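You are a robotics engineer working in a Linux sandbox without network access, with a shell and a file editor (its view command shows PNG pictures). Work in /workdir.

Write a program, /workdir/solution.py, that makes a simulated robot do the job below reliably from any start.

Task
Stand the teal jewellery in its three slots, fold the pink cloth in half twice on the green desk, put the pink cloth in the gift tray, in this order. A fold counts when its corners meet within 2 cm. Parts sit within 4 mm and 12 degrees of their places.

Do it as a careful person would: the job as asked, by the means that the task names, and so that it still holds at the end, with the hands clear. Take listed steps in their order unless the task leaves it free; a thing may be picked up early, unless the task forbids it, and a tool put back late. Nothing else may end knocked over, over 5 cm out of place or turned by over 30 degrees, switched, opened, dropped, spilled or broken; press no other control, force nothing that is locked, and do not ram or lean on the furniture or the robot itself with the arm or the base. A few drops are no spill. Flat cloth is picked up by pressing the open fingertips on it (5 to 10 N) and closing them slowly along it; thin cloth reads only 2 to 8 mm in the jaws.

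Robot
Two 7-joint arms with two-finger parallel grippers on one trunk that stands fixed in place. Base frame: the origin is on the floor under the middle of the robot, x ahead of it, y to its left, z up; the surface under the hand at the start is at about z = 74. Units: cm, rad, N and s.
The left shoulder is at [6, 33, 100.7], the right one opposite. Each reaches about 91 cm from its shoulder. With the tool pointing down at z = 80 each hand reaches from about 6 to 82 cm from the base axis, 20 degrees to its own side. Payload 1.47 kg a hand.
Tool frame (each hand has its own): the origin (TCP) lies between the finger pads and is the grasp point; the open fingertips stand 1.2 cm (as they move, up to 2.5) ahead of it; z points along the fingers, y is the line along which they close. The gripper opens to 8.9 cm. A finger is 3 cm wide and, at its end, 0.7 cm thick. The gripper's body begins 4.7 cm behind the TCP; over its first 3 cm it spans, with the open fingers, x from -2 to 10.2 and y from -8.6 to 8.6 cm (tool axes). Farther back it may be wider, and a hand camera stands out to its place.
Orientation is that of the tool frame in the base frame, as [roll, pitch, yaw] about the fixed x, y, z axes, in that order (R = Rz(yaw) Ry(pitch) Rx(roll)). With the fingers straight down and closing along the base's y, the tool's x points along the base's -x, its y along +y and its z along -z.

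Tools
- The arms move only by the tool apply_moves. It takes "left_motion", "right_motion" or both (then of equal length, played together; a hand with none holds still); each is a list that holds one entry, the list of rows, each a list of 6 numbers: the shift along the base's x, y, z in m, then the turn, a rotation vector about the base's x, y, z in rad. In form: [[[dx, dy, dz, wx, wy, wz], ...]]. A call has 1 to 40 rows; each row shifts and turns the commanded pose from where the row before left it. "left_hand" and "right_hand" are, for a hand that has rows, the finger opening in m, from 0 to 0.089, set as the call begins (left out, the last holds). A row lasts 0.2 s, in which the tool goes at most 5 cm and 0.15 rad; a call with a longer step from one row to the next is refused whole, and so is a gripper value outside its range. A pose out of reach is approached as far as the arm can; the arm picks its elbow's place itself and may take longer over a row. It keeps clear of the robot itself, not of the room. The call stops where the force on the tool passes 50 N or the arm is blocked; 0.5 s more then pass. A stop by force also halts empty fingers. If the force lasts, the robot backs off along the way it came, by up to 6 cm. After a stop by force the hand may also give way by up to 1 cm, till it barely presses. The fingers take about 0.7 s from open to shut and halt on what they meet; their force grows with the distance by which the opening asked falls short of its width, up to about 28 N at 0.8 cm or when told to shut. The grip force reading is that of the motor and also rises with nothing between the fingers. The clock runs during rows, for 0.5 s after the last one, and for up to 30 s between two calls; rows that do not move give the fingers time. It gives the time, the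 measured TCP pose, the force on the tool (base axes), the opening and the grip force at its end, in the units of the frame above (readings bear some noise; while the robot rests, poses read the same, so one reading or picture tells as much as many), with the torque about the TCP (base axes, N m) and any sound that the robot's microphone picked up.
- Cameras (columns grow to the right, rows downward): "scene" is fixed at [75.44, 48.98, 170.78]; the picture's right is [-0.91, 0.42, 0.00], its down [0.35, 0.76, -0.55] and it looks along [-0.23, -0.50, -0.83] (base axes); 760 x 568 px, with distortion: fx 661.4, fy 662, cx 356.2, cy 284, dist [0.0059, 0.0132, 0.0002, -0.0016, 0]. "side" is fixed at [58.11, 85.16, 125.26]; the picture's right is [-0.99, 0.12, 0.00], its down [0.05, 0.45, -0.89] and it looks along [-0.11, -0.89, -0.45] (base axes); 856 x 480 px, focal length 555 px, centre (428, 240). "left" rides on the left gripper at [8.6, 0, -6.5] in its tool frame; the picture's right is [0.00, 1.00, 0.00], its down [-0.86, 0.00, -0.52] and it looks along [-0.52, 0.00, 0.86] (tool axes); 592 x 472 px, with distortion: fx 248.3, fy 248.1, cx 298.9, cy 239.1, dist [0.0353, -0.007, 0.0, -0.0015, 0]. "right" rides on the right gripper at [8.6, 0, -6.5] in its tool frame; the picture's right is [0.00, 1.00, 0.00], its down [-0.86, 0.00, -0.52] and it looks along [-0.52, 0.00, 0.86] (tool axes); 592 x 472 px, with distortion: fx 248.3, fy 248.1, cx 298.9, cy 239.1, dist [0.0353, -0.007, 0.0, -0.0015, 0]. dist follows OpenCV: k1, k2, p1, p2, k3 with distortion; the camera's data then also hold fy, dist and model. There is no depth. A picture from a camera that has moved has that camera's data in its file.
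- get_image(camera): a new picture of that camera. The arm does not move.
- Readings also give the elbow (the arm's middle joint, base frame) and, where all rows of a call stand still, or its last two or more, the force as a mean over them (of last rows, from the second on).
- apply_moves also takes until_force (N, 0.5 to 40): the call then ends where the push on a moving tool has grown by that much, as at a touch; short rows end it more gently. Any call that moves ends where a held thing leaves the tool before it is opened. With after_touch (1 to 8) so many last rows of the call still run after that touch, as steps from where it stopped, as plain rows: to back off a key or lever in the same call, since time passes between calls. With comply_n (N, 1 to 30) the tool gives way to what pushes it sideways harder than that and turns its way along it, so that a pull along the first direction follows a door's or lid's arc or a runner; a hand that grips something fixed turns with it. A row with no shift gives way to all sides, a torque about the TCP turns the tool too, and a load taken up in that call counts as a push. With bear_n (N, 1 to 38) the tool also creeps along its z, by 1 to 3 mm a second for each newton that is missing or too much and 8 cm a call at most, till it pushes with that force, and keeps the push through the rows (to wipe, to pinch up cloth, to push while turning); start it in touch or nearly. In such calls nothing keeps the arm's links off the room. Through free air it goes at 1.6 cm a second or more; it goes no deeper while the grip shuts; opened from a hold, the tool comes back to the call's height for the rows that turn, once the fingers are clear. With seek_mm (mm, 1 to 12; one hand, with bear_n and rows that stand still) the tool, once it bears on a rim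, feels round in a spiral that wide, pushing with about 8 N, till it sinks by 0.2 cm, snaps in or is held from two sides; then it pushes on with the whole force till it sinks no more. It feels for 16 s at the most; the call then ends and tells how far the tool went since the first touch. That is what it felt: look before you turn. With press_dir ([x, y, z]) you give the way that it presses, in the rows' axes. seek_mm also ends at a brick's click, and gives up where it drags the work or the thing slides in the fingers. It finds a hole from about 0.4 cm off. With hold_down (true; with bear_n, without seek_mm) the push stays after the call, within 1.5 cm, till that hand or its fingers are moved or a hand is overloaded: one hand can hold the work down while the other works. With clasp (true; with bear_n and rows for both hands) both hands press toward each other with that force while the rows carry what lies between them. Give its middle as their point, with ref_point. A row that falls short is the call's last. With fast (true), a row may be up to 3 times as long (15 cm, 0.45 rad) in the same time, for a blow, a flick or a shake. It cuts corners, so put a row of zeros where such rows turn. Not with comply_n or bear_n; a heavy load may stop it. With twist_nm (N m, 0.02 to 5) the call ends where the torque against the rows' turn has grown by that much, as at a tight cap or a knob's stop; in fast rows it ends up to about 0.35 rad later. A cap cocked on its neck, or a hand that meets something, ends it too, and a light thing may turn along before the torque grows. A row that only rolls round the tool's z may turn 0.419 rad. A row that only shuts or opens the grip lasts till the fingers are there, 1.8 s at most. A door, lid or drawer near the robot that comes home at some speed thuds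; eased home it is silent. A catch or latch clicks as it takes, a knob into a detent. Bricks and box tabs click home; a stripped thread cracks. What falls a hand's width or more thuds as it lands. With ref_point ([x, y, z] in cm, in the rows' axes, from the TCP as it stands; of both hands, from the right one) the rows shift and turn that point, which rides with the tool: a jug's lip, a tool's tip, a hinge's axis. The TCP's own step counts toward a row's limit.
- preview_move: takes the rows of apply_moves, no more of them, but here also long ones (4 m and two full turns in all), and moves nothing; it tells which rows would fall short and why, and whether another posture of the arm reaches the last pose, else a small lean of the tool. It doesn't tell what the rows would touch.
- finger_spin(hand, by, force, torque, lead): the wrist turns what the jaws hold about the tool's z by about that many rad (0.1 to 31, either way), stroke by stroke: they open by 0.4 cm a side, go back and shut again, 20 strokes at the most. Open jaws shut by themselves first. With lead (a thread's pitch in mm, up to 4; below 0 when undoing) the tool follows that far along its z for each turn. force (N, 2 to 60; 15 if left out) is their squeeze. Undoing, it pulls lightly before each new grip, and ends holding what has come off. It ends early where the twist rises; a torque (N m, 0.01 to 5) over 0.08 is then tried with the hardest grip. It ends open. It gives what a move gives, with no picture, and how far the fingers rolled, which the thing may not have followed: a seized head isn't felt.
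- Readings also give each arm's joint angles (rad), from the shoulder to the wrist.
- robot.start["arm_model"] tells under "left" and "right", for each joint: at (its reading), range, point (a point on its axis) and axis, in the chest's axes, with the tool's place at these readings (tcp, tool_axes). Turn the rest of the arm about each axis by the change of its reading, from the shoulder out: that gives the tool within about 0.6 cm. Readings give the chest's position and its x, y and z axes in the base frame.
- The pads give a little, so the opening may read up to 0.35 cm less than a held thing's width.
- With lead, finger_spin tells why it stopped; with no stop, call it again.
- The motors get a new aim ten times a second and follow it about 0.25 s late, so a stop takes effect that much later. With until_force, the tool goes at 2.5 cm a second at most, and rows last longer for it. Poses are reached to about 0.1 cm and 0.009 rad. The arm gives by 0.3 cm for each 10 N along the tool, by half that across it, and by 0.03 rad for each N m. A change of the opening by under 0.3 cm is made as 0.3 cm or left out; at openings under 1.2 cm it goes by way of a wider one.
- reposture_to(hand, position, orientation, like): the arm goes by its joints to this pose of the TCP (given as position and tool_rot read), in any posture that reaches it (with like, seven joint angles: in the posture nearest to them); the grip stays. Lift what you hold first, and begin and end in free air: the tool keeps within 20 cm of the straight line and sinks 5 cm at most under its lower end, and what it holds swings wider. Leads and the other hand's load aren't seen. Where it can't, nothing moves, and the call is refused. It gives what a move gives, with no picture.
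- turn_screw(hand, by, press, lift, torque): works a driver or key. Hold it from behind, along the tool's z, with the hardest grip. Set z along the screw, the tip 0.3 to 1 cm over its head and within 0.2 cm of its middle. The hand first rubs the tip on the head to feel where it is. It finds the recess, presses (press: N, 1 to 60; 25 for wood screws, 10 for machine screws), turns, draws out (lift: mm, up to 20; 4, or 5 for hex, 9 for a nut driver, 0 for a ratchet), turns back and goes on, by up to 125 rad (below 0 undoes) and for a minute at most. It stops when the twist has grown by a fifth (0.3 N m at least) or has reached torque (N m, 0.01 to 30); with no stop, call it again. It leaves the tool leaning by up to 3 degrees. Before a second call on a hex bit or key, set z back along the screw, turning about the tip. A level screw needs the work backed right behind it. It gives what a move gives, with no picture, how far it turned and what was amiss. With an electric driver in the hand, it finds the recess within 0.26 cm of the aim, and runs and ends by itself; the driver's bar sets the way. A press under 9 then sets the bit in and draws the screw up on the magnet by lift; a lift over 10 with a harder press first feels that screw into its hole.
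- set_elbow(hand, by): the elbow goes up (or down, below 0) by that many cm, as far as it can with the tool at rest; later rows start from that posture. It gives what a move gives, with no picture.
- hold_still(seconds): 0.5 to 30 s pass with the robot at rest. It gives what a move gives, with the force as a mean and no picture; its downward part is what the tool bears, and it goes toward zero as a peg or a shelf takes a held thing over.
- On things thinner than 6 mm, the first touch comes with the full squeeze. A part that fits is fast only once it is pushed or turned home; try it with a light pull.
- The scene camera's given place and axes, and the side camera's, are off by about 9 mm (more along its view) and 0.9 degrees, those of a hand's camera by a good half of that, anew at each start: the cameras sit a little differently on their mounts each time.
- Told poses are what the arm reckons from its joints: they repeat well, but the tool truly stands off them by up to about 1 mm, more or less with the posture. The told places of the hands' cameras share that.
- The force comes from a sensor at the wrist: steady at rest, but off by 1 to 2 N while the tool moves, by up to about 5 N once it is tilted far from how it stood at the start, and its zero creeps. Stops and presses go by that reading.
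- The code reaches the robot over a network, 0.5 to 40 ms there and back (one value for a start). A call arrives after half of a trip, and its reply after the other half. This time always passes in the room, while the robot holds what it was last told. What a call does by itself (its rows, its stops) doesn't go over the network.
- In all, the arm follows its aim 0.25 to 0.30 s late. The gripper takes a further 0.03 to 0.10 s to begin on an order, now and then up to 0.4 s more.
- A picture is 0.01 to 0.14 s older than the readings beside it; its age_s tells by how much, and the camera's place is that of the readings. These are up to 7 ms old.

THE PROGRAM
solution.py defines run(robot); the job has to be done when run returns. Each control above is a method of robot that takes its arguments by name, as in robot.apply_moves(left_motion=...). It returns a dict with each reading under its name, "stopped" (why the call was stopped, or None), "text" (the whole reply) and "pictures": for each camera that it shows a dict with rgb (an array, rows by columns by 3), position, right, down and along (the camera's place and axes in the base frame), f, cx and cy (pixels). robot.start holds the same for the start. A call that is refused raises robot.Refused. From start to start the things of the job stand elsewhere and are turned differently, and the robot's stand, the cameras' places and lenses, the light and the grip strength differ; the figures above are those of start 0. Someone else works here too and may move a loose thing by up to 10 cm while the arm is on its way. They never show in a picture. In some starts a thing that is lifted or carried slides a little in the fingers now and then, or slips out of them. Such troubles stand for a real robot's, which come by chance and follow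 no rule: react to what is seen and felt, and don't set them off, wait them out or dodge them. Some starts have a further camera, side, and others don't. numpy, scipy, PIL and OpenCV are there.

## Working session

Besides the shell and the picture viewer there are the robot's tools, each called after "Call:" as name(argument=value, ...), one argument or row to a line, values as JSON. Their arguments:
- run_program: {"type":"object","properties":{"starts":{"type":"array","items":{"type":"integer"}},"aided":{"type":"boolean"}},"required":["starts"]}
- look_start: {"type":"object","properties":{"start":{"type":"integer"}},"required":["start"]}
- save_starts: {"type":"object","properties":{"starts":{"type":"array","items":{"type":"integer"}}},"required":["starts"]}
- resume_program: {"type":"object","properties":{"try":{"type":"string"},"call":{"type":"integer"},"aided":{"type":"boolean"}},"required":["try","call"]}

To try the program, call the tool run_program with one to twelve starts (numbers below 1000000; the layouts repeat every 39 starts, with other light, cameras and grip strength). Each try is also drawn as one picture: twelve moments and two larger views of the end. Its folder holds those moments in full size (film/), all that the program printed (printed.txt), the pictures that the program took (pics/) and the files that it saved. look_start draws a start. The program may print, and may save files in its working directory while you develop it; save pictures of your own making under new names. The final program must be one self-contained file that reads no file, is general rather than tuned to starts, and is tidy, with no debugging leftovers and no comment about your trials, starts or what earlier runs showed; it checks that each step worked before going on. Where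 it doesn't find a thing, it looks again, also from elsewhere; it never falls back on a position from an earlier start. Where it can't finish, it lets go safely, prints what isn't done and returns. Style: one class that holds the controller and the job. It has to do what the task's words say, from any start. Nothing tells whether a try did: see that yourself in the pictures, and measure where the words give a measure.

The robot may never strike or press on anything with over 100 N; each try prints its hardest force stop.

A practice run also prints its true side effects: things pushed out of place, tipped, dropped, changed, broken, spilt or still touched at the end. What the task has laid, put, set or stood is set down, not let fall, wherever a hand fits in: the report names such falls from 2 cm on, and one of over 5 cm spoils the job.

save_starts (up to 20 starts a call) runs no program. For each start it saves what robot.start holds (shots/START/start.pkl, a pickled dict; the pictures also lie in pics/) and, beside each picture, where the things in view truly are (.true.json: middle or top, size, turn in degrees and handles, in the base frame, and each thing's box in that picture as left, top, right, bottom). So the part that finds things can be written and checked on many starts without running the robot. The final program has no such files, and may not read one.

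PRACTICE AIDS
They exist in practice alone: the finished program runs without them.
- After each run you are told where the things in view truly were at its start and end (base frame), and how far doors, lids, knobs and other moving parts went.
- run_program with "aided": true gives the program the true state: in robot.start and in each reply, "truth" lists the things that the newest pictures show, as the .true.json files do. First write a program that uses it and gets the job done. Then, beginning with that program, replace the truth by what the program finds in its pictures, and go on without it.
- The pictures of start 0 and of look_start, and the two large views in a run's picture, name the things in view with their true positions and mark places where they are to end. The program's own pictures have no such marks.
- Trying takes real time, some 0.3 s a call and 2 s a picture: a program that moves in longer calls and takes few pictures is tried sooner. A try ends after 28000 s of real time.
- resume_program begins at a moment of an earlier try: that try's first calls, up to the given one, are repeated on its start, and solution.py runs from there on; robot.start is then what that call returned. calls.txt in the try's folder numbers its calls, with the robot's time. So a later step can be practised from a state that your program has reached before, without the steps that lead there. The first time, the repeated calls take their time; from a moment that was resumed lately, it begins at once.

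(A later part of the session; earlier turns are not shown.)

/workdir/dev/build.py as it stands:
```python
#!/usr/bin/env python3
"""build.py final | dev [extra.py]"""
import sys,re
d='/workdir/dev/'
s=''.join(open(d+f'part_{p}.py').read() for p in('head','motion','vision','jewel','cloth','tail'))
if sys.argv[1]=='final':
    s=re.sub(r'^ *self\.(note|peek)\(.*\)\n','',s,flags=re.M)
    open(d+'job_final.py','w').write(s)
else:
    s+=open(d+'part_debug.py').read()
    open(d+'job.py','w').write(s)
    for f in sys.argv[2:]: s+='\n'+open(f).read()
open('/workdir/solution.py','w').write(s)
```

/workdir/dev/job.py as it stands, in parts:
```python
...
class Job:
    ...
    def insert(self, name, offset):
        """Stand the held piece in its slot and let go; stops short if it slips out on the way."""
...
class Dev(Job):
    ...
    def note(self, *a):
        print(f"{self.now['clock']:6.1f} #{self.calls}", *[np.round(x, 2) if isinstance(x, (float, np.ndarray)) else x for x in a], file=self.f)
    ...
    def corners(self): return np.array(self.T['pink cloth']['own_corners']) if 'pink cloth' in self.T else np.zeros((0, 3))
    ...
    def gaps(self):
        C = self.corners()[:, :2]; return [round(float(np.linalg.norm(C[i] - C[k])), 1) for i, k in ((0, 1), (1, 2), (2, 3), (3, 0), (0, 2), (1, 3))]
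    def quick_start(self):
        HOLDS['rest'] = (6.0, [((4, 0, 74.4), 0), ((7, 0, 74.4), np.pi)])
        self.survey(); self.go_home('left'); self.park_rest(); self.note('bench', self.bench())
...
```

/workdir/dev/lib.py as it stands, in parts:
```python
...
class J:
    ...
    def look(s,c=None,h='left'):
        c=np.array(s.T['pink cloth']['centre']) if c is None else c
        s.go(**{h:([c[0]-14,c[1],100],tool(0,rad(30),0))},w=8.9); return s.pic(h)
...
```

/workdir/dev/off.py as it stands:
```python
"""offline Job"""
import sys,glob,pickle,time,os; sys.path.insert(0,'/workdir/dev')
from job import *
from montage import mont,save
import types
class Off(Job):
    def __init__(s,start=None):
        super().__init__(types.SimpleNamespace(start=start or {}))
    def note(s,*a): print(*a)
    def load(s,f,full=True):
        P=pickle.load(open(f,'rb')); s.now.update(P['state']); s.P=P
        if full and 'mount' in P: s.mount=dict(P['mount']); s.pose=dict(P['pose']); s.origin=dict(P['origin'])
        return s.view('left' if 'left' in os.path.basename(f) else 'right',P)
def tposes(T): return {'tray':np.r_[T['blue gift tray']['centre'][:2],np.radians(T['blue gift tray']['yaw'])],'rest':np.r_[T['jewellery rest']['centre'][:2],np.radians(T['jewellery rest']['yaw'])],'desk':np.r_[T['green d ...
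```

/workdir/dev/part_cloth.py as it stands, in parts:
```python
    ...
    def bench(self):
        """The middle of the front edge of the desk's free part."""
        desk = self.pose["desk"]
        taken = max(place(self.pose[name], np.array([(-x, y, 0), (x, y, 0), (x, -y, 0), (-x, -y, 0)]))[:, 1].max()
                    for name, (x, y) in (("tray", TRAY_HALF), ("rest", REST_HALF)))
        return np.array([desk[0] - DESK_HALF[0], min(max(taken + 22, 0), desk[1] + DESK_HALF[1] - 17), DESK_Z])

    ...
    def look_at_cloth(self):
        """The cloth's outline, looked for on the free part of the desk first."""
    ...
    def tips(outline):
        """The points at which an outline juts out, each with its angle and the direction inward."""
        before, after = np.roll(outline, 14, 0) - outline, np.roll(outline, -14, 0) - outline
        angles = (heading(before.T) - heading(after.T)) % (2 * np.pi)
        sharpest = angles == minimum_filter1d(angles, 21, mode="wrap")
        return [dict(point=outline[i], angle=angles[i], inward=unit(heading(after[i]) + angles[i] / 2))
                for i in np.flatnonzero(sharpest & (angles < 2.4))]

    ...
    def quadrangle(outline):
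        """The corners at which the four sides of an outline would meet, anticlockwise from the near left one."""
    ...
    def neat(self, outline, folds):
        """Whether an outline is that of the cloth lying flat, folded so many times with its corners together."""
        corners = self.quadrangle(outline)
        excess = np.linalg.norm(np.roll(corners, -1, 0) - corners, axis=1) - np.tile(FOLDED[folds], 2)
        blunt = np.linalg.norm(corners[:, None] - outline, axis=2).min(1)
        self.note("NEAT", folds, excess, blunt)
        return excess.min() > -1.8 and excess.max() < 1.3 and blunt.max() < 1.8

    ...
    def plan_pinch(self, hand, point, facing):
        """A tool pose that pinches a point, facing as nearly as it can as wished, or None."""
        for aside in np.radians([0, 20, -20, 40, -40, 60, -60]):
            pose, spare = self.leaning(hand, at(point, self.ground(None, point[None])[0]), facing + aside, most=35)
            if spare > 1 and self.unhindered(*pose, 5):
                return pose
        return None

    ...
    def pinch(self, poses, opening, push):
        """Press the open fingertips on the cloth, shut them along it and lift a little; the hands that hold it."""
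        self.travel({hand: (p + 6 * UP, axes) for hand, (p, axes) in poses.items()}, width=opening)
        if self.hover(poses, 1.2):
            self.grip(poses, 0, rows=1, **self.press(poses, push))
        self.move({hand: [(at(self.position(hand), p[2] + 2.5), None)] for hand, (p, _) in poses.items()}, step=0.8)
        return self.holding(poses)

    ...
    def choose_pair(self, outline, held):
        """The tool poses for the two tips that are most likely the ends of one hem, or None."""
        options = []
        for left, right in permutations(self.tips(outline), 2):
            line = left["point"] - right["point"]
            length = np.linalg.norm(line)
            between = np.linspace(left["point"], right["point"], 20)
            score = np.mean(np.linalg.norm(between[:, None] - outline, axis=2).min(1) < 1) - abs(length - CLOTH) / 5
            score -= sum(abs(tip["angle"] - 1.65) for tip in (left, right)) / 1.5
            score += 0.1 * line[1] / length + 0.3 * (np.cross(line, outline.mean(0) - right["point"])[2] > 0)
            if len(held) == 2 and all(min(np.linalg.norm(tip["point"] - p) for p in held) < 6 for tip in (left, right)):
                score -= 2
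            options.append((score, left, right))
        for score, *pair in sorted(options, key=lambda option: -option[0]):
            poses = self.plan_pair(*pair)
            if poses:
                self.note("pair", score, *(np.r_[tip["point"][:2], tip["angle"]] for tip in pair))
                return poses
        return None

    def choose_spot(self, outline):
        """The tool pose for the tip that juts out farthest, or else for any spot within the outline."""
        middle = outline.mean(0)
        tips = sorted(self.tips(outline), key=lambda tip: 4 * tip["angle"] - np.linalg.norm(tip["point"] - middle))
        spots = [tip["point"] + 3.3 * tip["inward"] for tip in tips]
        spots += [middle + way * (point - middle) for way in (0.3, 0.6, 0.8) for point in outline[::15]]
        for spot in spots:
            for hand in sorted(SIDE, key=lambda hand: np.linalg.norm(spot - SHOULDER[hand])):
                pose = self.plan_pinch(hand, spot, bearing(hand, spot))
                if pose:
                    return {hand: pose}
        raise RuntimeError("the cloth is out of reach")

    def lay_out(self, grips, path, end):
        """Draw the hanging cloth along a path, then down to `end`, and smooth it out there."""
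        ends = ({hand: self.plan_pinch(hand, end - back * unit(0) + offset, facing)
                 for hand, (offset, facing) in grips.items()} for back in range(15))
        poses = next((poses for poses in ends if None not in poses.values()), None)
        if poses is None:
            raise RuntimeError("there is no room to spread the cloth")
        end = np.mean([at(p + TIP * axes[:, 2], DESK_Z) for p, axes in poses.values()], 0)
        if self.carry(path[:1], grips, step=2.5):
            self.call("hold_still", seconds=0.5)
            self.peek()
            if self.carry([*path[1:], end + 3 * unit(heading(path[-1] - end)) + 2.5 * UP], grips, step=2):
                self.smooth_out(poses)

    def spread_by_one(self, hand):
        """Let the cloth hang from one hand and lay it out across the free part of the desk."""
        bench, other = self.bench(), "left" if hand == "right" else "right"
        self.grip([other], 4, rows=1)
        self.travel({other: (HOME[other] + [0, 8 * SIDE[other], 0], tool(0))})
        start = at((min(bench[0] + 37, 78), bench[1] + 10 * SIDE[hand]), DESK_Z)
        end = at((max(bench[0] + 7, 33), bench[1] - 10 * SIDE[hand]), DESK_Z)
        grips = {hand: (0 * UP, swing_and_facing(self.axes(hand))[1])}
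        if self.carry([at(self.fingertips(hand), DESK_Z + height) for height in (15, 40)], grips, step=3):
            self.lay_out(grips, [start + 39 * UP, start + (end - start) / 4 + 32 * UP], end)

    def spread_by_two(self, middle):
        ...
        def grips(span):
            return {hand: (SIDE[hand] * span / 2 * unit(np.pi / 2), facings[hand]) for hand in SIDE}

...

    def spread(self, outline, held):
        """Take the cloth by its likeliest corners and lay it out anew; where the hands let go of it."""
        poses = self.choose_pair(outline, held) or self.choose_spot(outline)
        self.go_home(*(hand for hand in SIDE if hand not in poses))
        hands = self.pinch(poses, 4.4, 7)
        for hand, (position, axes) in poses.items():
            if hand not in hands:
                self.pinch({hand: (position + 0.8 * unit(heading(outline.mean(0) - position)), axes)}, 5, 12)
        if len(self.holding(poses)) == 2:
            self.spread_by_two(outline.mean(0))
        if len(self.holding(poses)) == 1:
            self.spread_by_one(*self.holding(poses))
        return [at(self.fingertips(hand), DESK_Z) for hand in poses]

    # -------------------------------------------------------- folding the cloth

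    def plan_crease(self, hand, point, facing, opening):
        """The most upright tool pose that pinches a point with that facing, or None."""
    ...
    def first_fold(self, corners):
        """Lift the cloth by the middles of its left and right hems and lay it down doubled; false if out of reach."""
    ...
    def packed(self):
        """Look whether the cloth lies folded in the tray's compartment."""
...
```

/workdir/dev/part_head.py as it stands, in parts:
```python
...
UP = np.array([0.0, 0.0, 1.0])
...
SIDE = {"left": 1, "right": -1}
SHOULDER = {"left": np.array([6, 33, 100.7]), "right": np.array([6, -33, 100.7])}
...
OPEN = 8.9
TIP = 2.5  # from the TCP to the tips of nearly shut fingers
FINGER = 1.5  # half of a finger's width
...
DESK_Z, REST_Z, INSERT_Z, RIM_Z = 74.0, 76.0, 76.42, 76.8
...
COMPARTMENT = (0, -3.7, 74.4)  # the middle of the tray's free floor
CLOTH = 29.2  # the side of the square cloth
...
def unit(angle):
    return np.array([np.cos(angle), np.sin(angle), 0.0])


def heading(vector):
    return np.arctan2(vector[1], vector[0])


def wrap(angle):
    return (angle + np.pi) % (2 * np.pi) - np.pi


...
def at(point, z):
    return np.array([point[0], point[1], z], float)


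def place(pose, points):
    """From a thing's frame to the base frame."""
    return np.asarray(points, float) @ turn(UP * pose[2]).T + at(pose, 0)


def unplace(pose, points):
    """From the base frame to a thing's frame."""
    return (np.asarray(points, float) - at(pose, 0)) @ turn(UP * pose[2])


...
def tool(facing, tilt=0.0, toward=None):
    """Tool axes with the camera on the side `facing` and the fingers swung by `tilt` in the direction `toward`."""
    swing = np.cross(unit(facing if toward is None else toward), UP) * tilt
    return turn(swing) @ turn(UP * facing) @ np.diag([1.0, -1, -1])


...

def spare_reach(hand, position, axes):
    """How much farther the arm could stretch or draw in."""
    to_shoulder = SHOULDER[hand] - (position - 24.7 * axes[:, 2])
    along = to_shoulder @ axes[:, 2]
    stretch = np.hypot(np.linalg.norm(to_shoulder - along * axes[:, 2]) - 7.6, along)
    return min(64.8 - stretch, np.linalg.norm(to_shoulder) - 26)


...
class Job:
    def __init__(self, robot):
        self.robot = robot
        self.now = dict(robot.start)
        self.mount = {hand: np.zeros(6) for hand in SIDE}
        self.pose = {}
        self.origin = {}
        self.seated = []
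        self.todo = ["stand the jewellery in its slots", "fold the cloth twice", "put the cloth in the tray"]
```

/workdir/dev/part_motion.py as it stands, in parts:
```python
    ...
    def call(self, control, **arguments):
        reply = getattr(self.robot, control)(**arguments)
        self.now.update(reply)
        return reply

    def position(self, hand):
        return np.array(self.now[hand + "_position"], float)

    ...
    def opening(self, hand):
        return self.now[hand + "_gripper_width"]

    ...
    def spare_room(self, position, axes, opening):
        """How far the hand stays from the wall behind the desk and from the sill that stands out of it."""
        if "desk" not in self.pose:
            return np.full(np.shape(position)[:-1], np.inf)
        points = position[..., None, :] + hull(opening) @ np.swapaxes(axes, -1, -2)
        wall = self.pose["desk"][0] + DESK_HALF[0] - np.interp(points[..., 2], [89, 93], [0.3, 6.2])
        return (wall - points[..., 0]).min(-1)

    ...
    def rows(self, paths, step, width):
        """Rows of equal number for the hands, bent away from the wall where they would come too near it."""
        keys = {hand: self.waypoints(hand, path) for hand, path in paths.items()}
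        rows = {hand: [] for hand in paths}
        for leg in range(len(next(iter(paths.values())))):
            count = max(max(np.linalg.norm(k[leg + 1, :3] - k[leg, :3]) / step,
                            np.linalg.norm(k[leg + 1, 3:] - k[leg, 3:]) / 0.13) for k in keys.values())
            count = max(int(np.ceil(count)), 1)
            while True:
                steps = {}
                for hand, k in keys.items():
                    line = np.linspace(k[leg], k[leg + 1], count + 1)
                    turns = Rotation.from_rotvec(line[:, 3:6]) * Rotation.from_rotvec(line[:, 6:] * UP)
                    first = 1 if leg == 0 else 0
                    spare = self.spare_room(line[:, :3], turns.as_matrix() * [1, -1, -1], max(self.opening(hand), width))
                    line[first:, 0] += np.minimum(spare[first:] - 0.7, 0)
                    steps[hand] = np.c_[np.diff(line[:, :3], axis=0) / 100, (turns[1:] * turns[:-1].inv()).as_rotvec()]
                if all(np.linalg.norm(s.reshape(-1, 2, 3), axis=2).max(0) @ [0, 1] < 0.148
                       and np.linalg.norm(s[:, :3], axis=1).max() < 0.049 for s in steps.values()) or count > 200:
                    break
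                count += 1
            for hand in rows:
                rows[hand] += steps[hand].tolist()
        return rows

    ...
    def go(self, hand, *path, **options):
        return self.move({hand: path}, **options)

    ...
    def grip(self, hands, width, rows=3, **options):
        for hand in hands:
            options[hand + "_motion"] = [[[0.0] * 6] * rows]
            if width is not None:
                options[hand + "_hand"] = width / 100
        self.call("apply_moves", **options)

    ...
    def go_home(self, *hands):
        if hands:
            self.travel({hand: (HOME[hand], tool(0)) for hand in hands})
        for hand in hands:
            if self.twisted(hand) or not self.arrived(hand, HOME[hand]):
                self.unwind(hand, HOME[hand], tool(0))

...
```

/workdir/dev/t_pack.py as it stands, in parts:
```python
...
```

```bash
cd /workdir; cp dev/part_cloth.py dev/old_cloth_058.py; python3 - <<'EOF'
import re
def sub(f, a, b):
    s=open(f).read(); assert s.count(a)==1,(f,a,s.count(a)); open(f,'w').write(s.replace(a,b))
sub('dev/part_head.py','''def spare_reach(hand, position, axes):
    """How much farther the arm could stretch or draw in."""
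    to_shoulder = SHOULDER[hand] - (position - 24.7 * axes[:, 2])
    along = to_shoulder @ axes[:, 2]
    stretch = np.hypot(np.linalg.norm(to_shoulder - along * axes[:, 2]) - 7.6, along)
    return min(64.8 - stretch, np.linalg.norm(to_shoulder) - 26)
''','''def spare_stretch(hand, position, axes):
    """How much farther the arm could stretch."""
    to_shoulder = SHOULDER[hand] - (position - WRIST * axes[..., 2])
    across = np.linalg.norm(np.cross(to_shoulder, axes[..., 2]), axis=-1)
    return 64.8 - np.hypot(across - 7.6, (to_shoulder * axes[..., 2]).sum(-1))


def spare_reach(hand, position, axes):
    """How much farther the arm could stretch or draw in."""
    return min(spare_stretch(hand, position, axes), np.linalg.norm(position - WRIST * axes[:, 2] - SHOULDER[hand]) - 26)
''')
sub('dev/part_head.py','TIP = 2.5  #','WRIST = 24.7  # from the wrist to the TCP\nTIP = 2.5  #')
sub('dev/part_motion.py','''bent away from the wall where they would come too near it."""''','''bent where they would come too near the wall or the end of reach."""''')
sub('dev/part_motion.py','''                    first = 1 if leg == 0 else 0
                    spare = self.spare_room(line[:, :3], turns.as_matrix() * [1, -1, -1], max(self.opening(hand), width))
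                    line[first:, 0] += np.minimum(spare[first:] - 0.7, 0)
''','''                    first = 1 if leg == 0 else 0
                    points, axes = line[first:, :3], turns.as_matrix()[first:] * [1, -1, -1]
                    points[:, 0] += np.minimum(self.spare_room(points, axes, max(self.opening(hand), width)) - 0.7, 0)
                    outward = (points - SHOULDER[hand]) * [1, 1, 0]
                    outward /= np.linalg.norm(outward, axis=1, keepdims=True)
                    points += 1.1 * np.minimum(spare_stretch(hand, points, axes), 0)[:, None] * outward
''')
sub('dev/part_motion.py','''        self.seated = []
''','''        self.seated = []
        self.chance = np.random.default_rng()
''') if 'self.seated = []' in open('dev/part_motion.py').read() else sub('dev/part_head.py','''        self.seated = []
''','''        self.seated = []
        self.chance = np.random.default_rng()
''')
f='dev/part_cloth.py'
sub(f,'''            options.append((score, left, right))
''','''            options.append((score + self.chance.normal(0, 0.15), left, right))
''')
sub(f,'''        tips = sorted(self.tips(outline), key=lambda tip: 4 * tip["angle"] - np.linalg.norm(tip["point"] - middle))
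''','''        tips = sorted(self.tips(outline), key=lambda tip: (
            4 * tip["angle"] - np.linalg.norm(tip["point"] - middle) + self.chance.normal(0, 1)))
''')
sub(f,'''        ends = ({hand: self.plan_pinch(hand, end - back * unit(0) + offset, facing)
                 for hand, (offset, facing) in grips.items()} for back in range(15))
''','''        ends = ({hand: self.plan_pinch(hand, end - [back, aside, 0] + narrow * offset, facing)
                 for hand, (offset, facing) in grips.items()}
                for narrow in (1, 0.8) for back in range(0, 15, 2) for aside in (0, 2, -2))
''')
sub(f,'''        start = at((min(bench[0] + 37, 78), bench[1] + 10 * SIDE[hand]), DESK_Z)
        end = at((max(bench[0] + 7, 33), bench[1] - 10 * SIDE[hand]), DESK_Z)
''','''        start = at((min(bench[0] + 37, 79), bench[1] + 2 + 12 * SIDE[hand]), DESK_Z)
        end = at((max(bench[0] + 6, 36), bench[1] - 14 * SIDE[hand]), DESK_Z)
''')
sub(f,'''            self.lay_out(grips, [start + 39 * UP, start + (end - start) / 4 + 32 * UP], end)
''','''            self.lay_out(grips, [start + gone * (end - start) + height * UP
                                 for gone, height in ((0, 39), (0.15, 22), (0.5, 7))], end)
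''')
sub(f,'''    def spread(self, outline, held):
        """Take the cloth by its likeliest corners and lay it out anew; where the hands let go of it."""
        poses = self.choose_pair(outline, held) or self.choose_spot(outline)
''','''    def spread(self, outline, held, stuck):
        """Take the cloth by its likeliest corners, or if stuck by one, and lay it out anew; where it was let go."""
        poses = not stuck and self.choose_pair(outline, held) or self.choose_spot(outline)
''')
s=open(f).read()
s=s.replace('''    # -------------------------------------------------------- folding the cloth
''','''    def flatten(self, outline):
        """Lay the cloth out over and over till it lies open and flat; its outline."""
        held, best, stalls = [], 0, 0
        while not self.neat(outline, 0):
            shown = cv2.contourArea(np.float32(outline[:, :2])) / CLOTH ** 2
            best, stalls = (shown, 0) if shown > best + 0.07 else (best, stalls + 1)
            stuck = stalls >= (2 if best < 0.62 else 5)
            held, best = self.spread(outline, held, stuck), 0 if stuck else best
            outline = self.look_at_cloth()
        return outline

    # -------------------------------------------------------- folding the cloth
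''')
open(f,'w').write(s)
EOF
cat > dev/x11.py <<'EOF'
import os
class Enough(Exception): pass
def rel(j, way):
    C = j.corners(); d = C - C.mean(0)
    return f"along {np.round(d @ way, 1)} side {np.round(d @ np.cross(UP, way), 1)} z {np.round(C[:, 2] - 74, 1)} max {max(j.gaps())}"
def lay(j, hand, tag, v, facing, end, way, run, hang):
    R = tool(facing, np.radians(v['lean']), heading(-way))
    pts = [end - l * way + z * UP for l, z in ((run, hang + 2), (0.7 * run, hang - 1.5), (0.45 * run, hang - 5), (4, v['z'] + 0.8), (0, v['z']))]
    path = [(p - TIP * R[:, 2], R) for p in pts]
    j.go(hand, (at(path[0][0], path[0][0][2] + 2), R), path[0], step=2.5)
    j.call('hold_still', seconds=0.5); j.go(hand, path[0]); j.note('R', tag, 'hang', rel(j, way), j.opening(hand), j.now[hand + '_gripper_force'])
    j.go(hand, *path[1:], step=v.get('step', 1.8)); j.note('R', tag, 'laid', rel(j, way))
    j.grip([hand], 2.3); here = j.position(hand)
    j.go(hand, (here + v['brush'] * way, None), (here + (v['brush'] + 1) * way + 9 * UP, None), step=1.8)
def fold2(j, q, v):
    far = (q[2] + q[3]) / 2; line = unit(heading(far - (q[0] + q[1]) / 2)); p = far - (14.6 - v['s']) * line
    for hand, other in (('right', 'left'), ('left', 'right')):
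        pose = j.plan_crease(hand, p, heading(line), v['w'])
        if pose: break
    else: return j.note('R no reach')
    j.go_home(other); j.pinch({hand: pose}, v['w'], v['f']); hang = 15.3 - v['w'] / 2
    j.go(hand, (at(j.position(hand), DESK_Z + hang + 5), None), step=2); j.note('R', 'F2', 'up  ', rel(j, np.cross(UP, line)), j.opening(hand), j.now[hand + '_gripper_force'])
    b = j.bench(); end = at((max(b[0] + 9, 42), b[1] - 7), DESK_Z)
    lay(j, hand, 'F2', v, -SIDE[hand] * np.pi / 2, end, -unit(0), min(24, b[0] + 36 - end[0]), hang)
    return True
def pick(j, q, v):
    far = (q[2] + q[3]) / 2; crease = (q[0] + q[1]) / 2; body = unit(heading(far - crease))
    for ac in (1, -1):
        pose = j.plan_crease('right', crease + v['inset'] * body, heading(body) + ac * np.pi / 2, v['w'])
        if pose: break
    else: return j.note('R no reach')
    j.go_home('left'); j.pinch({'right': pose}, v['w'], v['f']); here = j.position('right')
    j.go('right', (here + 5 * body + 6 * UP, None), (at(here + 7 * body, DESK_Z + 18), None), step=2.5)
    return heading(body) + ac * np.pi / 2
def transfer(j, q, v):
    f = pick(j, q, v)
    if f is None: return
    b = j.bench(); end = at((max(b[0] + 9, 42), b[1] - 7), DESK_Z)
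    lay(j, 'right', 'T', v, np.sign(wrap(f)) * np.pi / 2, end, -unit(0), 17, 12.2); return True
def to_tray(j, q, v):
    if pick(j, q, v) is None: return
    tray = j.pose['tray']; plans = []
    for way in (tray[2], tray[2] + np.pi):
        for ac in (1, -1):
            for lean in (25, 15, 5):
                R = tool(way + ac * np.pi / 2, np.radians(lean), way + np.pi)
                P = [(place(tray, COMPARTMENT) + g * unit(way) + h * UP - TIP * R[:, 2], R) for g, h in ((-11, 16), (-11, 12), (-6, 10.8), (-2, 7.5), (2, 3.5), (4.8, 1.2))]
                plans.append((min(*(j.spare('right', *p, 2.3) for p in P), 1) + lean / 50 - np.cos(way) / 20, lean, len(plans), P, unit(way)))
    m, lean, _, P, way = max(plans); j.note('R tray plan', m, lean)
    j.go('right', (at(j.position('right'), DESK_Z + 24), None), (at(P[0][0], DESK_Z + 24), P[0][1]), P[0], step=2.5)
    j.call('hold_still', seconds=0.5); j.go('right', P[0]); j.note('R P hang', rel(j, way))
    j.go('right', *P[1:], step=1.8); j.note('R P laid', rel(j, way))
    j.grip(['right'], 2.3); here = j.position('right')
    j.go('right', (here + v['brush'] * way, None), (here + v['brush'] * way + 9 * UP, None), step=1.8)
    j.note('R P packed', j.packed()); j.note('R P end ', rel(j, way), unplace(tray, j.corners()).round(1)[:, :2].tolist())
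def MAIN(j):
    C = j.chance.choice; j.quick_start(); look = j.look_at_cloth
    def limited():
        if j.now['clock'] > 560: raise Enough
        return look()
    j.look_at_cloth = limited
    try:
        o = j.look_at_cloth()
        while True:
            o = j.flatten(o); j.note('R flat', j.gaps()); print('flat', j.story, j.gaps()); j.story.clear()
            if not j.first_fold(j.quadrangle(o)): j.note('R no reach'); j.spread(o, [], False); o = j.look_at_cloth(); continue
            o = j.look_at_cloth(); ok = j.neat(o, 1); j.note('R F1', ok, j.gaps()); print('F1', ok, j.gaps())
            if not ok: continue
            v = dict(s=C([4.8, 6.1, 7.3]), w=C([4.2, 4.7]), f=C([8, 12]), lean=C([25, 40]), z=C([1.2, 2.0]), brush=C([0, 4])); v = {k: float(x) for k, x in v.items()}; j.note('R F2', v)
            fold2(j, j.quadrangle(o), v); o = j.look_at_cloth(); j.neat(o, 2); j.note('R F2 end ', rel(j, -unit(0))); print('F2', max(j.gaps()))
            for k in range(4):
                if max(j.gaps()) > 4: break
                v = dict(inset=C([0, 0.5, 1.0]), w=C([4, 4.5]), f=C([7, 11]), lean=C([15, 25, 40]), z=C([1.2, 2.0]), brush=C([0, 3])); v = {k: float(x) for k, x in v.items()}; j.note('R T', v)
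                if k == 3 or j.now['clock'] > 500: to_tray(j, j.quadrangle(o), v); print('tray', max(j.gaps())); return
                transfer(j, j.quadrangle(o), v); o = j.look_at_cloth(); j.neat(o, 2); j.note('R T end ', rel(j, -unit(0))); print('T', max(j.gaps()))
    except Enough: print('time', j.story)
EOF
python3 dev/build.py dev dev/x11.py && python3 -c "
import sys; sys.path.insert(0,'dev'); import solution" && python3 dev/t_pack.py | head -2
```

```text
0 40.0 38.0 [ 66. -38.] -33 pull 0 (np.float64(5.6), 147, 90)
1 40.0 34.0 [ 66. -24.] -151 pull 0 (np.float64(4.6), -151, 90)
```

Call:
run_program(
  starts=[200,201,202,203,204,205,206,207,208,209,210,211],
  aided=true,
)

```text
start 200: the program ran to its end; ended at 565 s after 286 calls; force stops 0; side effects: none; picture: runs/059_start200/film.png
truly, at the start (base frame, cm): blue gift tray middle [66.2, -60.1, 75.4], turned 92.0 degrees; teal resin bangle middle [48.0, 9.7, 78.2], turned 124.0 degrees; teal resin ring middle [52.2, 3.5, 76.5], turned 124.0 degrees; teal resin pendant middle [55.1, -0.9, 76.7], turned 124.0 degrees; pink cloth middle [70.9, 4.3, 76.0], its own corners [[71.6, -5.4, 74.1], [65.2, 2.2, 74.1], [75.2, 13.6, 74.1], [70.5, 11.5, 76.1]], 19% lying open; green desk top [64.9, -21.2, 74.0], turned -90.0 degrees; gift tray top [69.9, -60.0, 74.4], turned 92.0 degrees; jewellery rest middle [50.9, 5.3, 75.0], turned -56.0 degrees
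truly, at the end (base frame, cm): blue gift tray middle [66.2, -60.1, 75.4], turned 92.0 degrees; teal resin bangle middle [46.9, -30.6, 78.2], turned -177.0 degrees; teal resin ring middle [54.3, -30.1, 76.5], turned -176.0 degrees; teal resin pendant middle [59.6, -29.7, 76.7], turned -176.0 degrees; pink cloth middle [54.7, 2.2, 75.1], its own corners [[44.1, 16.9, 75.7], [62.4, 1.2, 75.8], [66.6, -8.2, 74.6], [65.1, 3.0, 74.1]], 34% lying open; green desk top [64.9, -21.2, 74.0], turned -90.0 degrees; gift tray top [69.9, -60.0, 74.4], turned 92.0 degrees
truly, parts that move: door lever turns from 0 (shut) to 40 (open) degrees: -0 at the start, -0 to -0 on the way, -0 at the end
flat [0.16, 0.32, 0.34, 0.84, 0.96, 0.88, 0.96, 0.88, 0.97, 0.95] [27.6, 28.2, 28.3, 27.6, 40.0, 39.0]
F1 True [27.8, 0.7, 28.0, 5.9, 27.1, 28.7]
F2 8.7
time [0.5, 0.29]

start 201: the program ran to its end; ended at 571 s after 292 calls; force stops 0; side effects: none; picture: runs/059_start201/film.png
truly, at the start (base frame, cm): blue gift tray middle [68.4, -20.3, 75.4], turned 155.0 degrees; teal resin bangle middle [46.6, 26.4, 78.2], turned 86.0 degrees; teal resin ring middle [46.1, 19.1, 76.5], turned 86.0 degrees; teal resin pendant middle [45.7, 13.8, 76.7], turned 86.0 degrees; pink cloth middle [73.1, 15.8, 75.5], its own corners [[75.1, 4.3, 74.1], [67.6, 14.1, 74.1], [78.5, 26.9, 74.1], [79.1, 24.7, 74.1]], 26% lying open; green desk top [64.9, -6.2, 74.0], turned -90.0 degrees; gift tray top [69.9, -16.9, 74.4], turned 155.0 degrees; jewellery rest middle [46.2, 21.2, 75.0], turned -94.0 degrees
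truly, at the end (base frame, cm): blue gift tray middle [68.4, -20.3, 75.4], turned 155.0 degrees; teal resin bangle middle [46.4, -16.9, 78.2], turned 86.0 degrees; teal resin ring middle [45.8, -24.7, 76.5], turned 86.0 degrees; teal resin pendant middle [45.4, -30.2, 76.7], turned 86.0 degrees; pink cloth middle [57.0, 10.3, 75.2], its own corners [[67.5, 2.7, 74.3], [62.5, 18.0, 74.3], [62.9, 14.4, 74.5], [58.4, 10.9, 74.1]], 28% lying open; green desk top [64.9, -6.2, 74.0], turned -90.0 degrees; gift tray top [69.9, -16.9, 74.4], turned 155.0 degrees; jewellery rest middle [46.0, -22.7, 75.0], turned -94.0 degrees
flat [0.26, 0.56, 0.57, 0.85, 0.99] [28.2, 29.1, 29.4, 29.0, 41.0, 40.8]
F1 True [0.4, 29.1, 0.3, 29.2, 29.3, 29.0]
F2 2.3
T 2.8
T 11.0
flat [0.51, 0.26, 0.26, 0.23, 0.27, 0.42, 0.58, 0.94] [28.9, 28.2, 25.9, 28.0, 40.6, 37.8]
F1 True [0.4, 28.6, 0.6, 28.7, 29.0, 28.3]
time [0.49]

start 202: the program ran to its end; ended at 590 s after 302 calls; force stops 0; side effects: none; picture: runs/059_start202/film.png
truly, at the start (base frame, cm): blue gift tray middle [58.6, -27.6, 75.4], turned 28.0 degrees; teal resin bangle middle [50.2, 25.0, 78.2], turned 80.0 degrees; teal resin ring middle [48.9, 17.7, 76.5], turned 80.0 degrees; teal resin pendant middle [47.9, 12.4, 76.7], turned 80.0 degrees; pink cloth middle [63.7, 19.6, 75.8], its own corners [[64.9, 9.9, 74.1], [57.8, 17.9, 74.3], [69.5, 27.9, 74.1], [66.7, 26.6, 76.7]], 18% lying open; green desk top [59.9, -6.2, 74.0], turned -90.0 degrees; gift tray top [60.4, -30.9, 74.4], turned 28.0 degrees; jewellery rest middle [49.3, 19.8, 75.0], turned -100.0 degrees
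truly, at the end (base frame, cm): blue gift tray middle [58.6, -27.6, 75.4], turned 28.0 degrees; teal resin bangle middle [40.7, -31.4, 78.2], turned 111.0 degrees; teal resin ring middle [43.3, -38.4, 76.5], turned 111.0 degrees; teal resin pendant middle [45.2, -43.4, 76.7], turned 111.0 degrees; pink cloth middle [47.9, 11.2, 74.3], its own corners [[55.0, -2.6, 75.2], [55.2, 25.8, 74.1], [54.1, 25.6, 74.1], [53.7, -3.4, 74.1]], 48% lying open; green desk top [59.9, -6.2, 74.0], turned -90.0 degrees; gift tray top [60.4, -30.9, 74.4], turned 28.0 degrees; jewellery rest middle [42.5, -36.3, 75.0], turned -69.0 degrees
truly, parts that move: door lever turns from 0 (shut) to 40 (open) degrees: -0 at the start, -0 to -0 on the way, -0 at the end
flat [0.17, 0.27, 0.38, 0.42, 0.52, 0.62, 0.63, 0.64, 0.3, 0.66, 0.9, 0.95, 0.95] [27.7, 27.9, 28.6, 28.6, 39.2, 40.6]
time []

start 203: the program ran to its end; ended at 593 s after 313 calls; force stops 0; side effects: none; picture: runs/059_start203/film.png
truly, at the start (base frame, cm): blue gift tray middle [60.4, -35.5, 75.4], turned -46.0 degrees; teal resin bangle middle [50.8, 22.3, 78.2], turned 76.0 degrees; teal resin ring middle [49.0, 15.1, 76.5], turned 76.0 degrees; teal resin pendant middle [47.8, 9.9, 76.7], turned 76.0 degrees; pink cloth middle [70.5, 16.6, 75.6], its own corners [[72.2, 6.8, 74.1], [64.8, 13.6, 74.2], [73.6, 27.8, 74.3], [76.4, 25.9, 74.1]], 27% lying open; green desk top [59.9, -6.2, 74.0], turned -90.0 degrees; gift tray top [57.7, -38.1, 74.4], turned -46.0 degrees; jewellery rest middle [49.5, 17.2, 75.0], turned -104.0 degrees
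truly, at the end (base frame, cm): blue gift tray middle [60.4, -35.5, 75.4], turned -46.0 degrees; teal resin bangle middle [44.0, -17.3, 78.2], turned 76.0 degrees; teal resin ring middle [42.1, -24.8, 76.5], turned 76.0 degrees; teal resin pendant middle [40.8, -30.0, 76.7], turned 75.0 degrees; pink cloth middle [54.0, 4.2, 74.8], its own corners [[71.2, 4.5, 74.5], [49.8, 13.4, 74.1], [38.2, -0.8, 74.3], [51.9, 15.2, 74.1]], 43% lying open; green desk top [59.9, -6.2, 74.0], turned -90.0 degrees; gift tray top [57.7, -38.1, 74.4], turned -46.0 degrees; jewellery rest middle [42.7, -22.7, 75.0], turned -104.0 degrees
truly, parts that move: door lever turns from 0 (shut) to 40 (open) degrees: -0 at the start, -0 to -0 on the way, -0 at the end
flat [0.26, 0.58, 0.74, 0.97] [28.9, 29.3, 28.7, 28.4, 40.9, 40.6]
F1 True [28.9, 0.6, 29.1, 0.3, 29.2, 28.8]
F2 8.4
time [0.5, 0.27, 0.37, 0.31, 0.32, 0.34, 0.3, 0.49, 0.45, 0.48]

start 204: the program ran to its end; ended at 576 s after 298 calls; force stops 0; side effects: none; picture: runs/059_start204/film.png
truly, at the start (base frame, cm): blue gift tray middle [73.8, -28.4, 75.4], turned 50.0 degrees; teal resin bangle middle [55.8, 21.9, 78.2], turned 89.0 degrees; teal resin ring middle [55.7, 14.5, 76.5], turned 89.0 degrees; teal resin pendant middle [55.7, 9.2, 76.7], turned 89.0 degrees; pink cloth middle [76.6, 14.3, 75.8], its own corners [[83.7, 7.4, 74.1], [74.1, 12.8, 74.2], [75.2, 26.1, 74.1], [84.8, 22.6, 74.1]], 24% lying open; green desk top [74.9, -1.2, 74.0], turned -90.0 degrees; gift tray top [76.6, -30.8, 74.4], turned 50.0 degrees; jewellery rest middle [55.8, 16.7, 75.0], turned -91.0 degrees
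truly, at the end (base frame, cm): blue gift tray middle [73.8, -28.4, 75.4], turned 50.0 degrees; teal resin bangle middle [67.7, -4.2, 78.2], turned 0.0 degrees; teal resin ring middle [59.9, -4.2, 76.5], turned 0.0 degrees; teal resin pendant middle [54.6, -4.2, 76.7], turned 0.0 degrees; pink cloth middle [63.4, 25.5, 75.4], its own corners [[60.3, 21.2, 74.1], [55.7, 29.8, 77.2], [66.3, 31.5, 76.7], [75.6, 20.1, 74.1]], 31% lying open; green desk top [74.9, -1.2, 74.0], turned -90.0 degrees; gift tray top [76.6, -30.8, 74.4], turned 50.0 degrees; jewellery rest middle [61.9, -4.2, 75.0], turned 180.0 degrees
truly, parts that move: door lever turns from 0 (shut) to 40 (open) degrees: -0 at the start, -0 to -0 on the way, -0 at the end
time [0.22, 0.47, 0.4, 0.39, 0.36, 0.27, 0.31, 0.23, 0.31, 0.26, 0.27, 0.32, 0.38]

start 205: the program ran to its end; ended at 590 s after 294 calls; force stops 0; side effects: none; picture: runs/059_start205/film.png
truly, at the start (base frame, cm): blue gift tray middle [53.7, -29.6, 75.4], turned -178.0 degrees; teal resin bangle middle [47.0, 5.8, 78.2], turned 109.0 degrees; teal resin ring middle [49.4, -1.2, 76.5], turned 109.0 degrees; teal resin pendant middle [51.1, -6.2, 76.7], turned 109.0 degrees; pink cloth middle [59.9, 8.1, 75.6], its own corners [[63.0, -3.6, 74.1], [55.0, 7.9, 74.1], [61.1, 19.8, 74.1], [66.5, 18.5, 74.1]], 26% lying open; green desk top [59.9, -21.2, 74.0], turned -90.0 degrees; gift tray top [53.6, -25.9, 74.4], turned -178.0 degrees; jewellery rest middle [48.7, 0.9, 75.0], turned -71.0 degrees
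truly, at the end (base frame, cm): blue gift tray middle [53.7, -29.6, 75.4], turned -178.0 degrees; teal resin bangle middle [71.9, -41.4, 78.2], turned 79.0 degrees; teal resin ring middle [70.6, -48.7, 76.5], turned 79.0 degrees; teal resin pendant middle [69.5, -53.9, 76.7], turned 79.0 degrees; pink cloth middle [54.8, 7.0, 74.2], its own corners [[41.4, 22.1, 74.1], [70.3, 20.3, 74.2], [68.0, -7.1, 74.2], [40.2, -7.3, 74.1]], 95% lying open; green desk top [59.9, -21.2, 74.0], turned -90.0 degrees; gift tray top [53.6, -25.9, 74.4], turned -178.0 degrees; pattern card middle [73.4, -0.7, 54.3], turned -90.0 degrees; door lever middle [87.2, 41.2, 102.1], turned to -0.0 degrees (shut 0.0, open 40.0); jewellery rest middle [71.0, -46.5, 75.0], turned -101.0 degrees
truly, parts that move: door lever turns from 0 (shut) to 40 (open) degrees: -0 at the start, -0 to -0 on the way, -0 at the end
flat [0.25, 0.56, 0.96] [28.7, 28.6, 27.6, 28.5, 40.6, 39.6]
F1 True [0.5, 28.8, 0.7, 28.6, 29.3, 28.1]
F2 6.9
flat [0.5, 0.28, 0.42, 0.49, 0.98, 0.87, 0.95] [28.8, 28.8, 28.5, 28.3, 40.2, 40.7]
F1 True [28.9, 0.1, 29.1, 0.4, 28.8, 29.2]
F2 18.3
time [0.5, 0.29, 0.52, 0.82]

start 206: the program ran to its end; ended at 568 s after 297 calls; force stops 0; side effects: none; picture: runs/059_start206/film.png
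truly, at the start (base frame, cm): blue gift tray middle [52.9, -24.8, 75.4], turned -137.0 degrees; teal resin bangle middle [43.0, 14.8, 78.2], turned 88.0 degrees; teal resin ring middle [42.8, 7.4, 76.5], turned 88.0 degrees; teal resin pendant middle [42.6, 2.1, 76.7], turned 88.0 degrees; pink cloth middle [56.4, 11.7, 76.0], its own corners [[62.9, 4.3, 74.1], [53.4, 9.0, 74.2], [58.7, 21.4, 74.1], [53.5, 20.6, 76.4]], 18% lying open; green desk top [49.9, -6.2, 74.0], turned -90.0 degrees; gift tray top [50.4, -22.0, 74.4], turned -137.0 degrees; jewellery rest middle [42.8, 9.5, 75.0], turned -92.0 degrees
truly, at the end (base frame, cm): blue gift tray middle [52.9, -24.8, 75.4], turned -137.0 degrees; teal resin bangle middle [29.7, -17.0, 78.2], turned 88.0 degrees; teal resin ring middle [29.5, -24.9, 76.5], turned 88.0 degrees; teal resin pendant middle [29.3, -30.1, 76.7], turned 88.0 degrees; pink cloth middle [35.3, 9.7, 74.6], its own corners [[32.1, -5.2, 74.1], [42.0, 7.1, 74.2], [30.3, 26.7, 74.3], [49.8, 10.4, 74.1]], 57% lying open; green desk top [49.9, -6.2, 74.0], turned -90.0 degrees; gift tray top [50.4, -22.0, 74.4], turned -137.0 degrees; jewellery rest middle [29.6, -22.8, 75.0], turned -92.0 degrees
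truly, parts that move: door lever turns from 0 (shut) to 40 (open) degrees: -0 at the start, -0 to -0 on the way, -0 at the end
flat [0.15, 0.35, 0.52, 0.93, 0.95, 0.9, 0.98] [29.2, 28.0, 29.0, 28.8, 41.0, 40.3]
F1 True [28.9, 0.5, 28.8, 1.6, 29.2, 28.5]
F2 11.4
time [0.5, 0.27, 0.32, 0.27, 0.37, 0.31]

start 207: the program ran to its end; ended at 568 s after 289 calls; force stops 0; side effects: gt bangle on the floor; gt pendant on the floor; picture: runs/059_start207/film.png
truly, at the start (base frame, cm): blue gift tray middle [63.0, -35.0, 75.4], turned 7.0 degrees; teal resin bangle middle [50.7, 19.8, 78.2], turned 91.0 degrees; teal resin ring middle [50.9, 12.4, 76.5], turned 91.0 degrees; teal resin pendant middle [51.0, 7.1, 76.7], turned 91.0 degrees; pink cloth middle [60.2, 16.7, 75.8], its own corners [[59.9, 5.1, 74.1], [53.4, 14.5, 74.2], [66.0, 26.7, 74.1], [65.3, 26.1, 77.0]], 28% lying open; green desk top [59.9, -6.2, 74.0], turned -90.0 degrees; gift tray top [63.5, -38.7, 74.4], turned 7.0 degrees; jewellery rest middle [50.8, 14.6, 75.0], turned -89.0 degrees
truly, at the end (base frame, cm): blue gift tray middle [63.2, -35.1, 75.4], turned 7.0 degrees; teal resin bangle middle [-44.2, -31.9, 3.8], turned 163.0 degrees; teal resin ring middle [17.7, -6.0, 5.1], turned 0.0 degrees; teal resin pendant middle [36.7, -32.0, 0.3], turned 16.0 degrees; pink cloth middle [47.9, 10.0, 74.9], its own corners [[55.1, -4.0, 74.3], [54.4, 23.3, 75.3], [54.3, 24.6, 74.1], [53.4, -2.5, 74.1]], 48% lying open; green desk top [59.9, -6.2, 74.0], turned -90.0 degrees; gift tray top [63.7, -38.7, 74.4], turned 7.0 degrees; jewellery rest middle [53.5, 15.0, 75.0], turned -129.0 degrees
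truly, parts that move: door lever turns from 0 (shut) to 40 (open) degrees: -0 at the start, -0 to -0 on the way, -0 at the end
flat [0.23, 0.25, 0.47, 0.24, 0.29, 0.33, 0.39, 0.42, 0.38, 0.4, 0.31, 0.43, 0.78, 0.93] [26.9, 27.6, 27.7, 27.5, 39.7, 37.9]
time []

start 208: the program ran to its end; ended at 594 s after 308 calls; force stops 0; side effects: none; picture: runs/059_start208/film.png
truly, at the start (base frame, cm): blue gift tray middle [65.6, -38.8, 75.4], turned 0.0 degrees; teal resin bangle middle [66.0, 25.8, 78.2], turned 58.0 degrees; teal resin ring middle [62.1, 19.5, 76.5], turned 58.0 degrees; teal resin pendant middle [59.3, 15.0, 76.7], turned 58.0 degrees; pink cloth middle [74.1, 12.8, 75.6], its own corners [[75.5, 2.4, 74.1], [68.8, 10.1, 74.1], [80.5, 24.0, 74.1], [72.9, 20.6, 75.8]], 23% lying open; green desk top [74.9, -6.2, 74.0], turned -90.0 degrees; gift tray top [65.6, -42.5, 74.4], turned 0.0 degrees; jewellery rest middle [63.3, 21.4, 75.0], turned -122.0 degrees
truly, at the end (base frame, cm): blue gift tray middle [65.6, -38.8, 75.4], turned 0.0 degrees; teal resin bangle middle [69.4, -15.4, 78.2], turned -2.0 degrees; teal resin ring middle [61.6, -15.2, 76.5], turned -2.0 degrees; teal resin pendant middle [56.4, -15.0, 76.7], turned -2.0 degrees; pink cloth middle [58.4, 10.4, 74.6], its own corners [[67.2, 13.4, 74.4], [54.4, -3.9, 76.4], [73.2, 7.6, 74.5], [60.3, 24.6, 74.4]], 46% lying open; green desk top [74.9, -6.2, 74.0], turned -90.0 degrees; gift tray top [65.6, -42.5, 74.4], turned 0.0 degrees; jewellery rest middle [63.7, -15.2, 75.0], turned 178.0 degrees
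truly, parts that move: door lever turns from 0 (shut) to 40 (open) degrees: -0 at the start, -0 to -0 on the way, -0 at the end
flat [0.23, 0.55, 0.9, 0.98] [28.5, 29.5, 28.5, 29.1, 41.1, 40.7]
flat [0.93, 0.98] [29.1, 29.1, 28.4, 29.0, 41.0, 40.8]
flat [0.99] [29.3, 29.0, 29.0, 28.8, 40.9, 41.2]
flat [0.98] [29.0, 29.3, 28.7, 28.1, 41.4, 40.0]
flat [0.98] [28.8, 29.2, 28.6, 28.6, 41.3, 40.2]
F1 True [29.4, 0.4, 29.1, 0.8, 29.7, 28.8]
F2 6.2
time [0.51, 0.27, 0.29, 0.41, 0.34]

start 209: the program ran to its end; ended at 574 s after 290 calls; force stops 0; side effects: none; picture: runs/059_start209/film.png
truly, at the start (base frame, cm): blue gift tray middle [68.5, -22.3, 75.4], turned -48.0 degrees; teal resin bangle middle [50.2, 25.1, 78.2], turned 104.0 degrees; teal resin ring middle [52.0, 17.9, 76.5], turned 104.0 degrees; teal resin pendant middle [53.3, 12.7, 76.7], turned 104.0 degrees; pink cloth middle [72.5, 18.4, 75.8], its own corners [[72.8, 7.4, 74.1], [67.4, 18.2, 74.1], [80.2, 28.4, 74.1], [73.5, 26.5, 76.2]], 23% lying open; green desk top [64.9, -11.2, 74.0], turned -90.0 degrees; gift tray top [65.7, -24.8, 74.4], turned -48.0 degrees; jewellery rest middle [51.5, 20.0, 75.0], turned -76.0 degrees
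truly, at the end (base frame, cm): blue gift tray middle [68.5, -22.3, 75.4], turned -48.0 degrees; teal resin bangle middle [44.5, -21.8, 78.2], turned 89.0 degrees; teal resin ring middle [44.4, -29.6, 76.5], turned 89.0 degrees; teal resin pendant middle [44.4, -34.8, 76.7], turned 89.0 degrees; pink cloth middle [70.0, 15.3, 74.6], its own corners [[56.8, 22.8, 74.1], [73.9, 31.4, 74.2], [65.3, 14.1, 74.2], [71.4, 7.3, 74.7]], 46% lying open; green desk top [64.9, -11.2, 74.0], turned -90.0 degrees; gift tray top [65.7, -24.8, 74.4], turned -48.0 degrees; door lever middle [92.2, 51.2, 102.1], turned to -0.0 degrees (shut 0.0, open 40.0); jewellery rest middle [44.4, -27.6, 75.0], turned -91.0 degrees
truly, parts that move: door lever turns from 0 (shut) to 40 (open) degrees: -0 at the start, -0 to -0 on the way, -0 at the end
flat [0.21, 0.72, 0.97, 0.91, 0.44, 0.49, 0.81, 0.96] [27.6, 28.1, 28.4, 28.6, 39.9, 39.8]
F1 True [0.3, 28.5, 0.9, 28.8, 28.4, 28.9]
F2 5.0
time [0.5, 0.27, 0.3, 0.31, 0.35]

start 210: the program ran to its end; ended at 595 s after 303 calls; force stops 0; side effects: none; picture: runs/059_start210/film.png
truly, at the start (base frame, cm): blue gift tray middle [57.6, -24.9, 75.4], turned -89.0 degrees; teal resin bangle middle [39.3, 26.8, 78.2], turned 103.0 degrees; teal resin ring middle [40.9, 19.6, 76.5], turned 103.0 degrees; teal resin pendant middle [42.1, 14.4, 76.7], turned 103.0 degrees; pink cloth middle [57.7, 21.4, 75.7], its own corners [[57.8, 10.5, 74.1], [52.5, 20.3, 74.1], [64.8, 32.0, 76.3], [60.4, 28.7, 74.7]], 21% lying open; green desk top [54.9, -6.2, 74.0], turned -90.0 degrees; gift tray top [53.9, -24.9, 74.4], turned -89.0 degrees; jewellery rest middle [40.5, 21.7, 75.0], turned -77.0 degrees
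truly, at the end (base frame, cm): blue gift tray middle [57.6, -24.9, 75.4], turned -89.0 degrees; teal resin bangle middle [36.2, -17.6, 78.2], turned 88.0 degrees; teal resin ring middle [35.9, -25.0, 76.5], turned 88.0 degrees; teal resin pendant middle [35.7, -30.3, 76.7], turned 88.0 degrees; pink cloth middle [41.7, 14.9, 74.8], its own corners [[44.8, 10.0, 74.5], [42.4, 25.2, 75.2], [39.8, 21.6, 74.4], [52.9, 17.2, 74.1]], 39% lying open; green desk top [54.9, -6.2, 74.0], turned -90.0 degrees; gift tray top [53.9, -24.9, 74.4], turned -89.0 degrees
truly, parts that move: door lever turns from 0 (shut) to 40 (open) degrees: -0 at the start, -0 to -0 on the way, -0 at the end
flat [0.19, 0.51, 0.53, 0.56, 0.31, 0.45, 0.38, 0.51, 0.24, 0.55, 0.86, 0.94] [29.2, 28.2, 28.2, 28.1, 40.7, 39.7]
F1 True [29.2, 0.2, 28.9, 1.6, 29.0, 29.1]
F2 16.5
time [0.49, 0.25]

start 211: the program ran to its end; ended at 591 s after 326 calls; force stops 0; side effects: none; picture: runs/059_start211/film.png
truly, at the start (base frame, cm): blue gift tray middle [56.1, -21.0, 75.4], turned 147.0 degrees; teal resin bangle middle [45.3, 25.0, 78.2], turned 65.0 degrees; teal resin ring middle [42.2, 18.3, 76.5], turned 65.0 degrees; teal resin pendant middle [40.0, 13.5, 76.7], turned 65.0 degrees; pink cloth middle [52.6, 15.0, 75.7], its own corners [[55.4, 4.5, 74.1], [47.5, 10.3, 74.1], [55.8, 26.1, 74.1], [56.9, 23.7, 74.1]], 22% lying open; green desk top [54.9, -11.2, 74.0], turned -90.0 degrees; gift tray top [58.1, -17.9, 74.4], turned 147.0 degrees; jewellery rest middle [43.1, 20.3, 75.0], turned -115.0 degrees; door lever middle [82.2, 51.2, 102.1], turned to -0.0 degrees (shut 0.0, open 40.0)
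truly, at the end (base frame, cm): blue gift tray middle [56.1, -21.0, 75.4], turned 147.0 degrees; teal resin bangle middle [35.6, -31.3, 78.2], turned 111.0 degrees; teal resin ring middle [38.3, -38.8, 76.5], turned 111.0 degrees; teal resin pendant middle [40.2, -43.7, 76.7], turned 111.0 degrees; pink cloth middle [50.9, 17.7, 74.3], its own corners [[62.2, 3.7, 74.1], [67.4, 28.6, 74.1], [39.2, 34.2, 74.3], [36.3, 6.3, 75.8]], 92% lying open; green desk top [54.9, -11.2, 74.0], turned -90.0 degrees; gift tray top [58.1, -17.9, 74.4], turned 147.0 degrees; door lever middle [82.2, 51.2, 102.1], turned to -0.0 degrees (shut 0.0, open 40.0)
truly, parts that move: door lever turns from 0 (shut) to 40 (open) degrees: -0 at the start, -0 to -0 on the way, -0 at the end
time [0.2, 0.66, 0.76, 0.86, 0.94, 0.95, 0.93, 0.91, 0.8, 0.81, 0.41, 0.71, 0.93]
```

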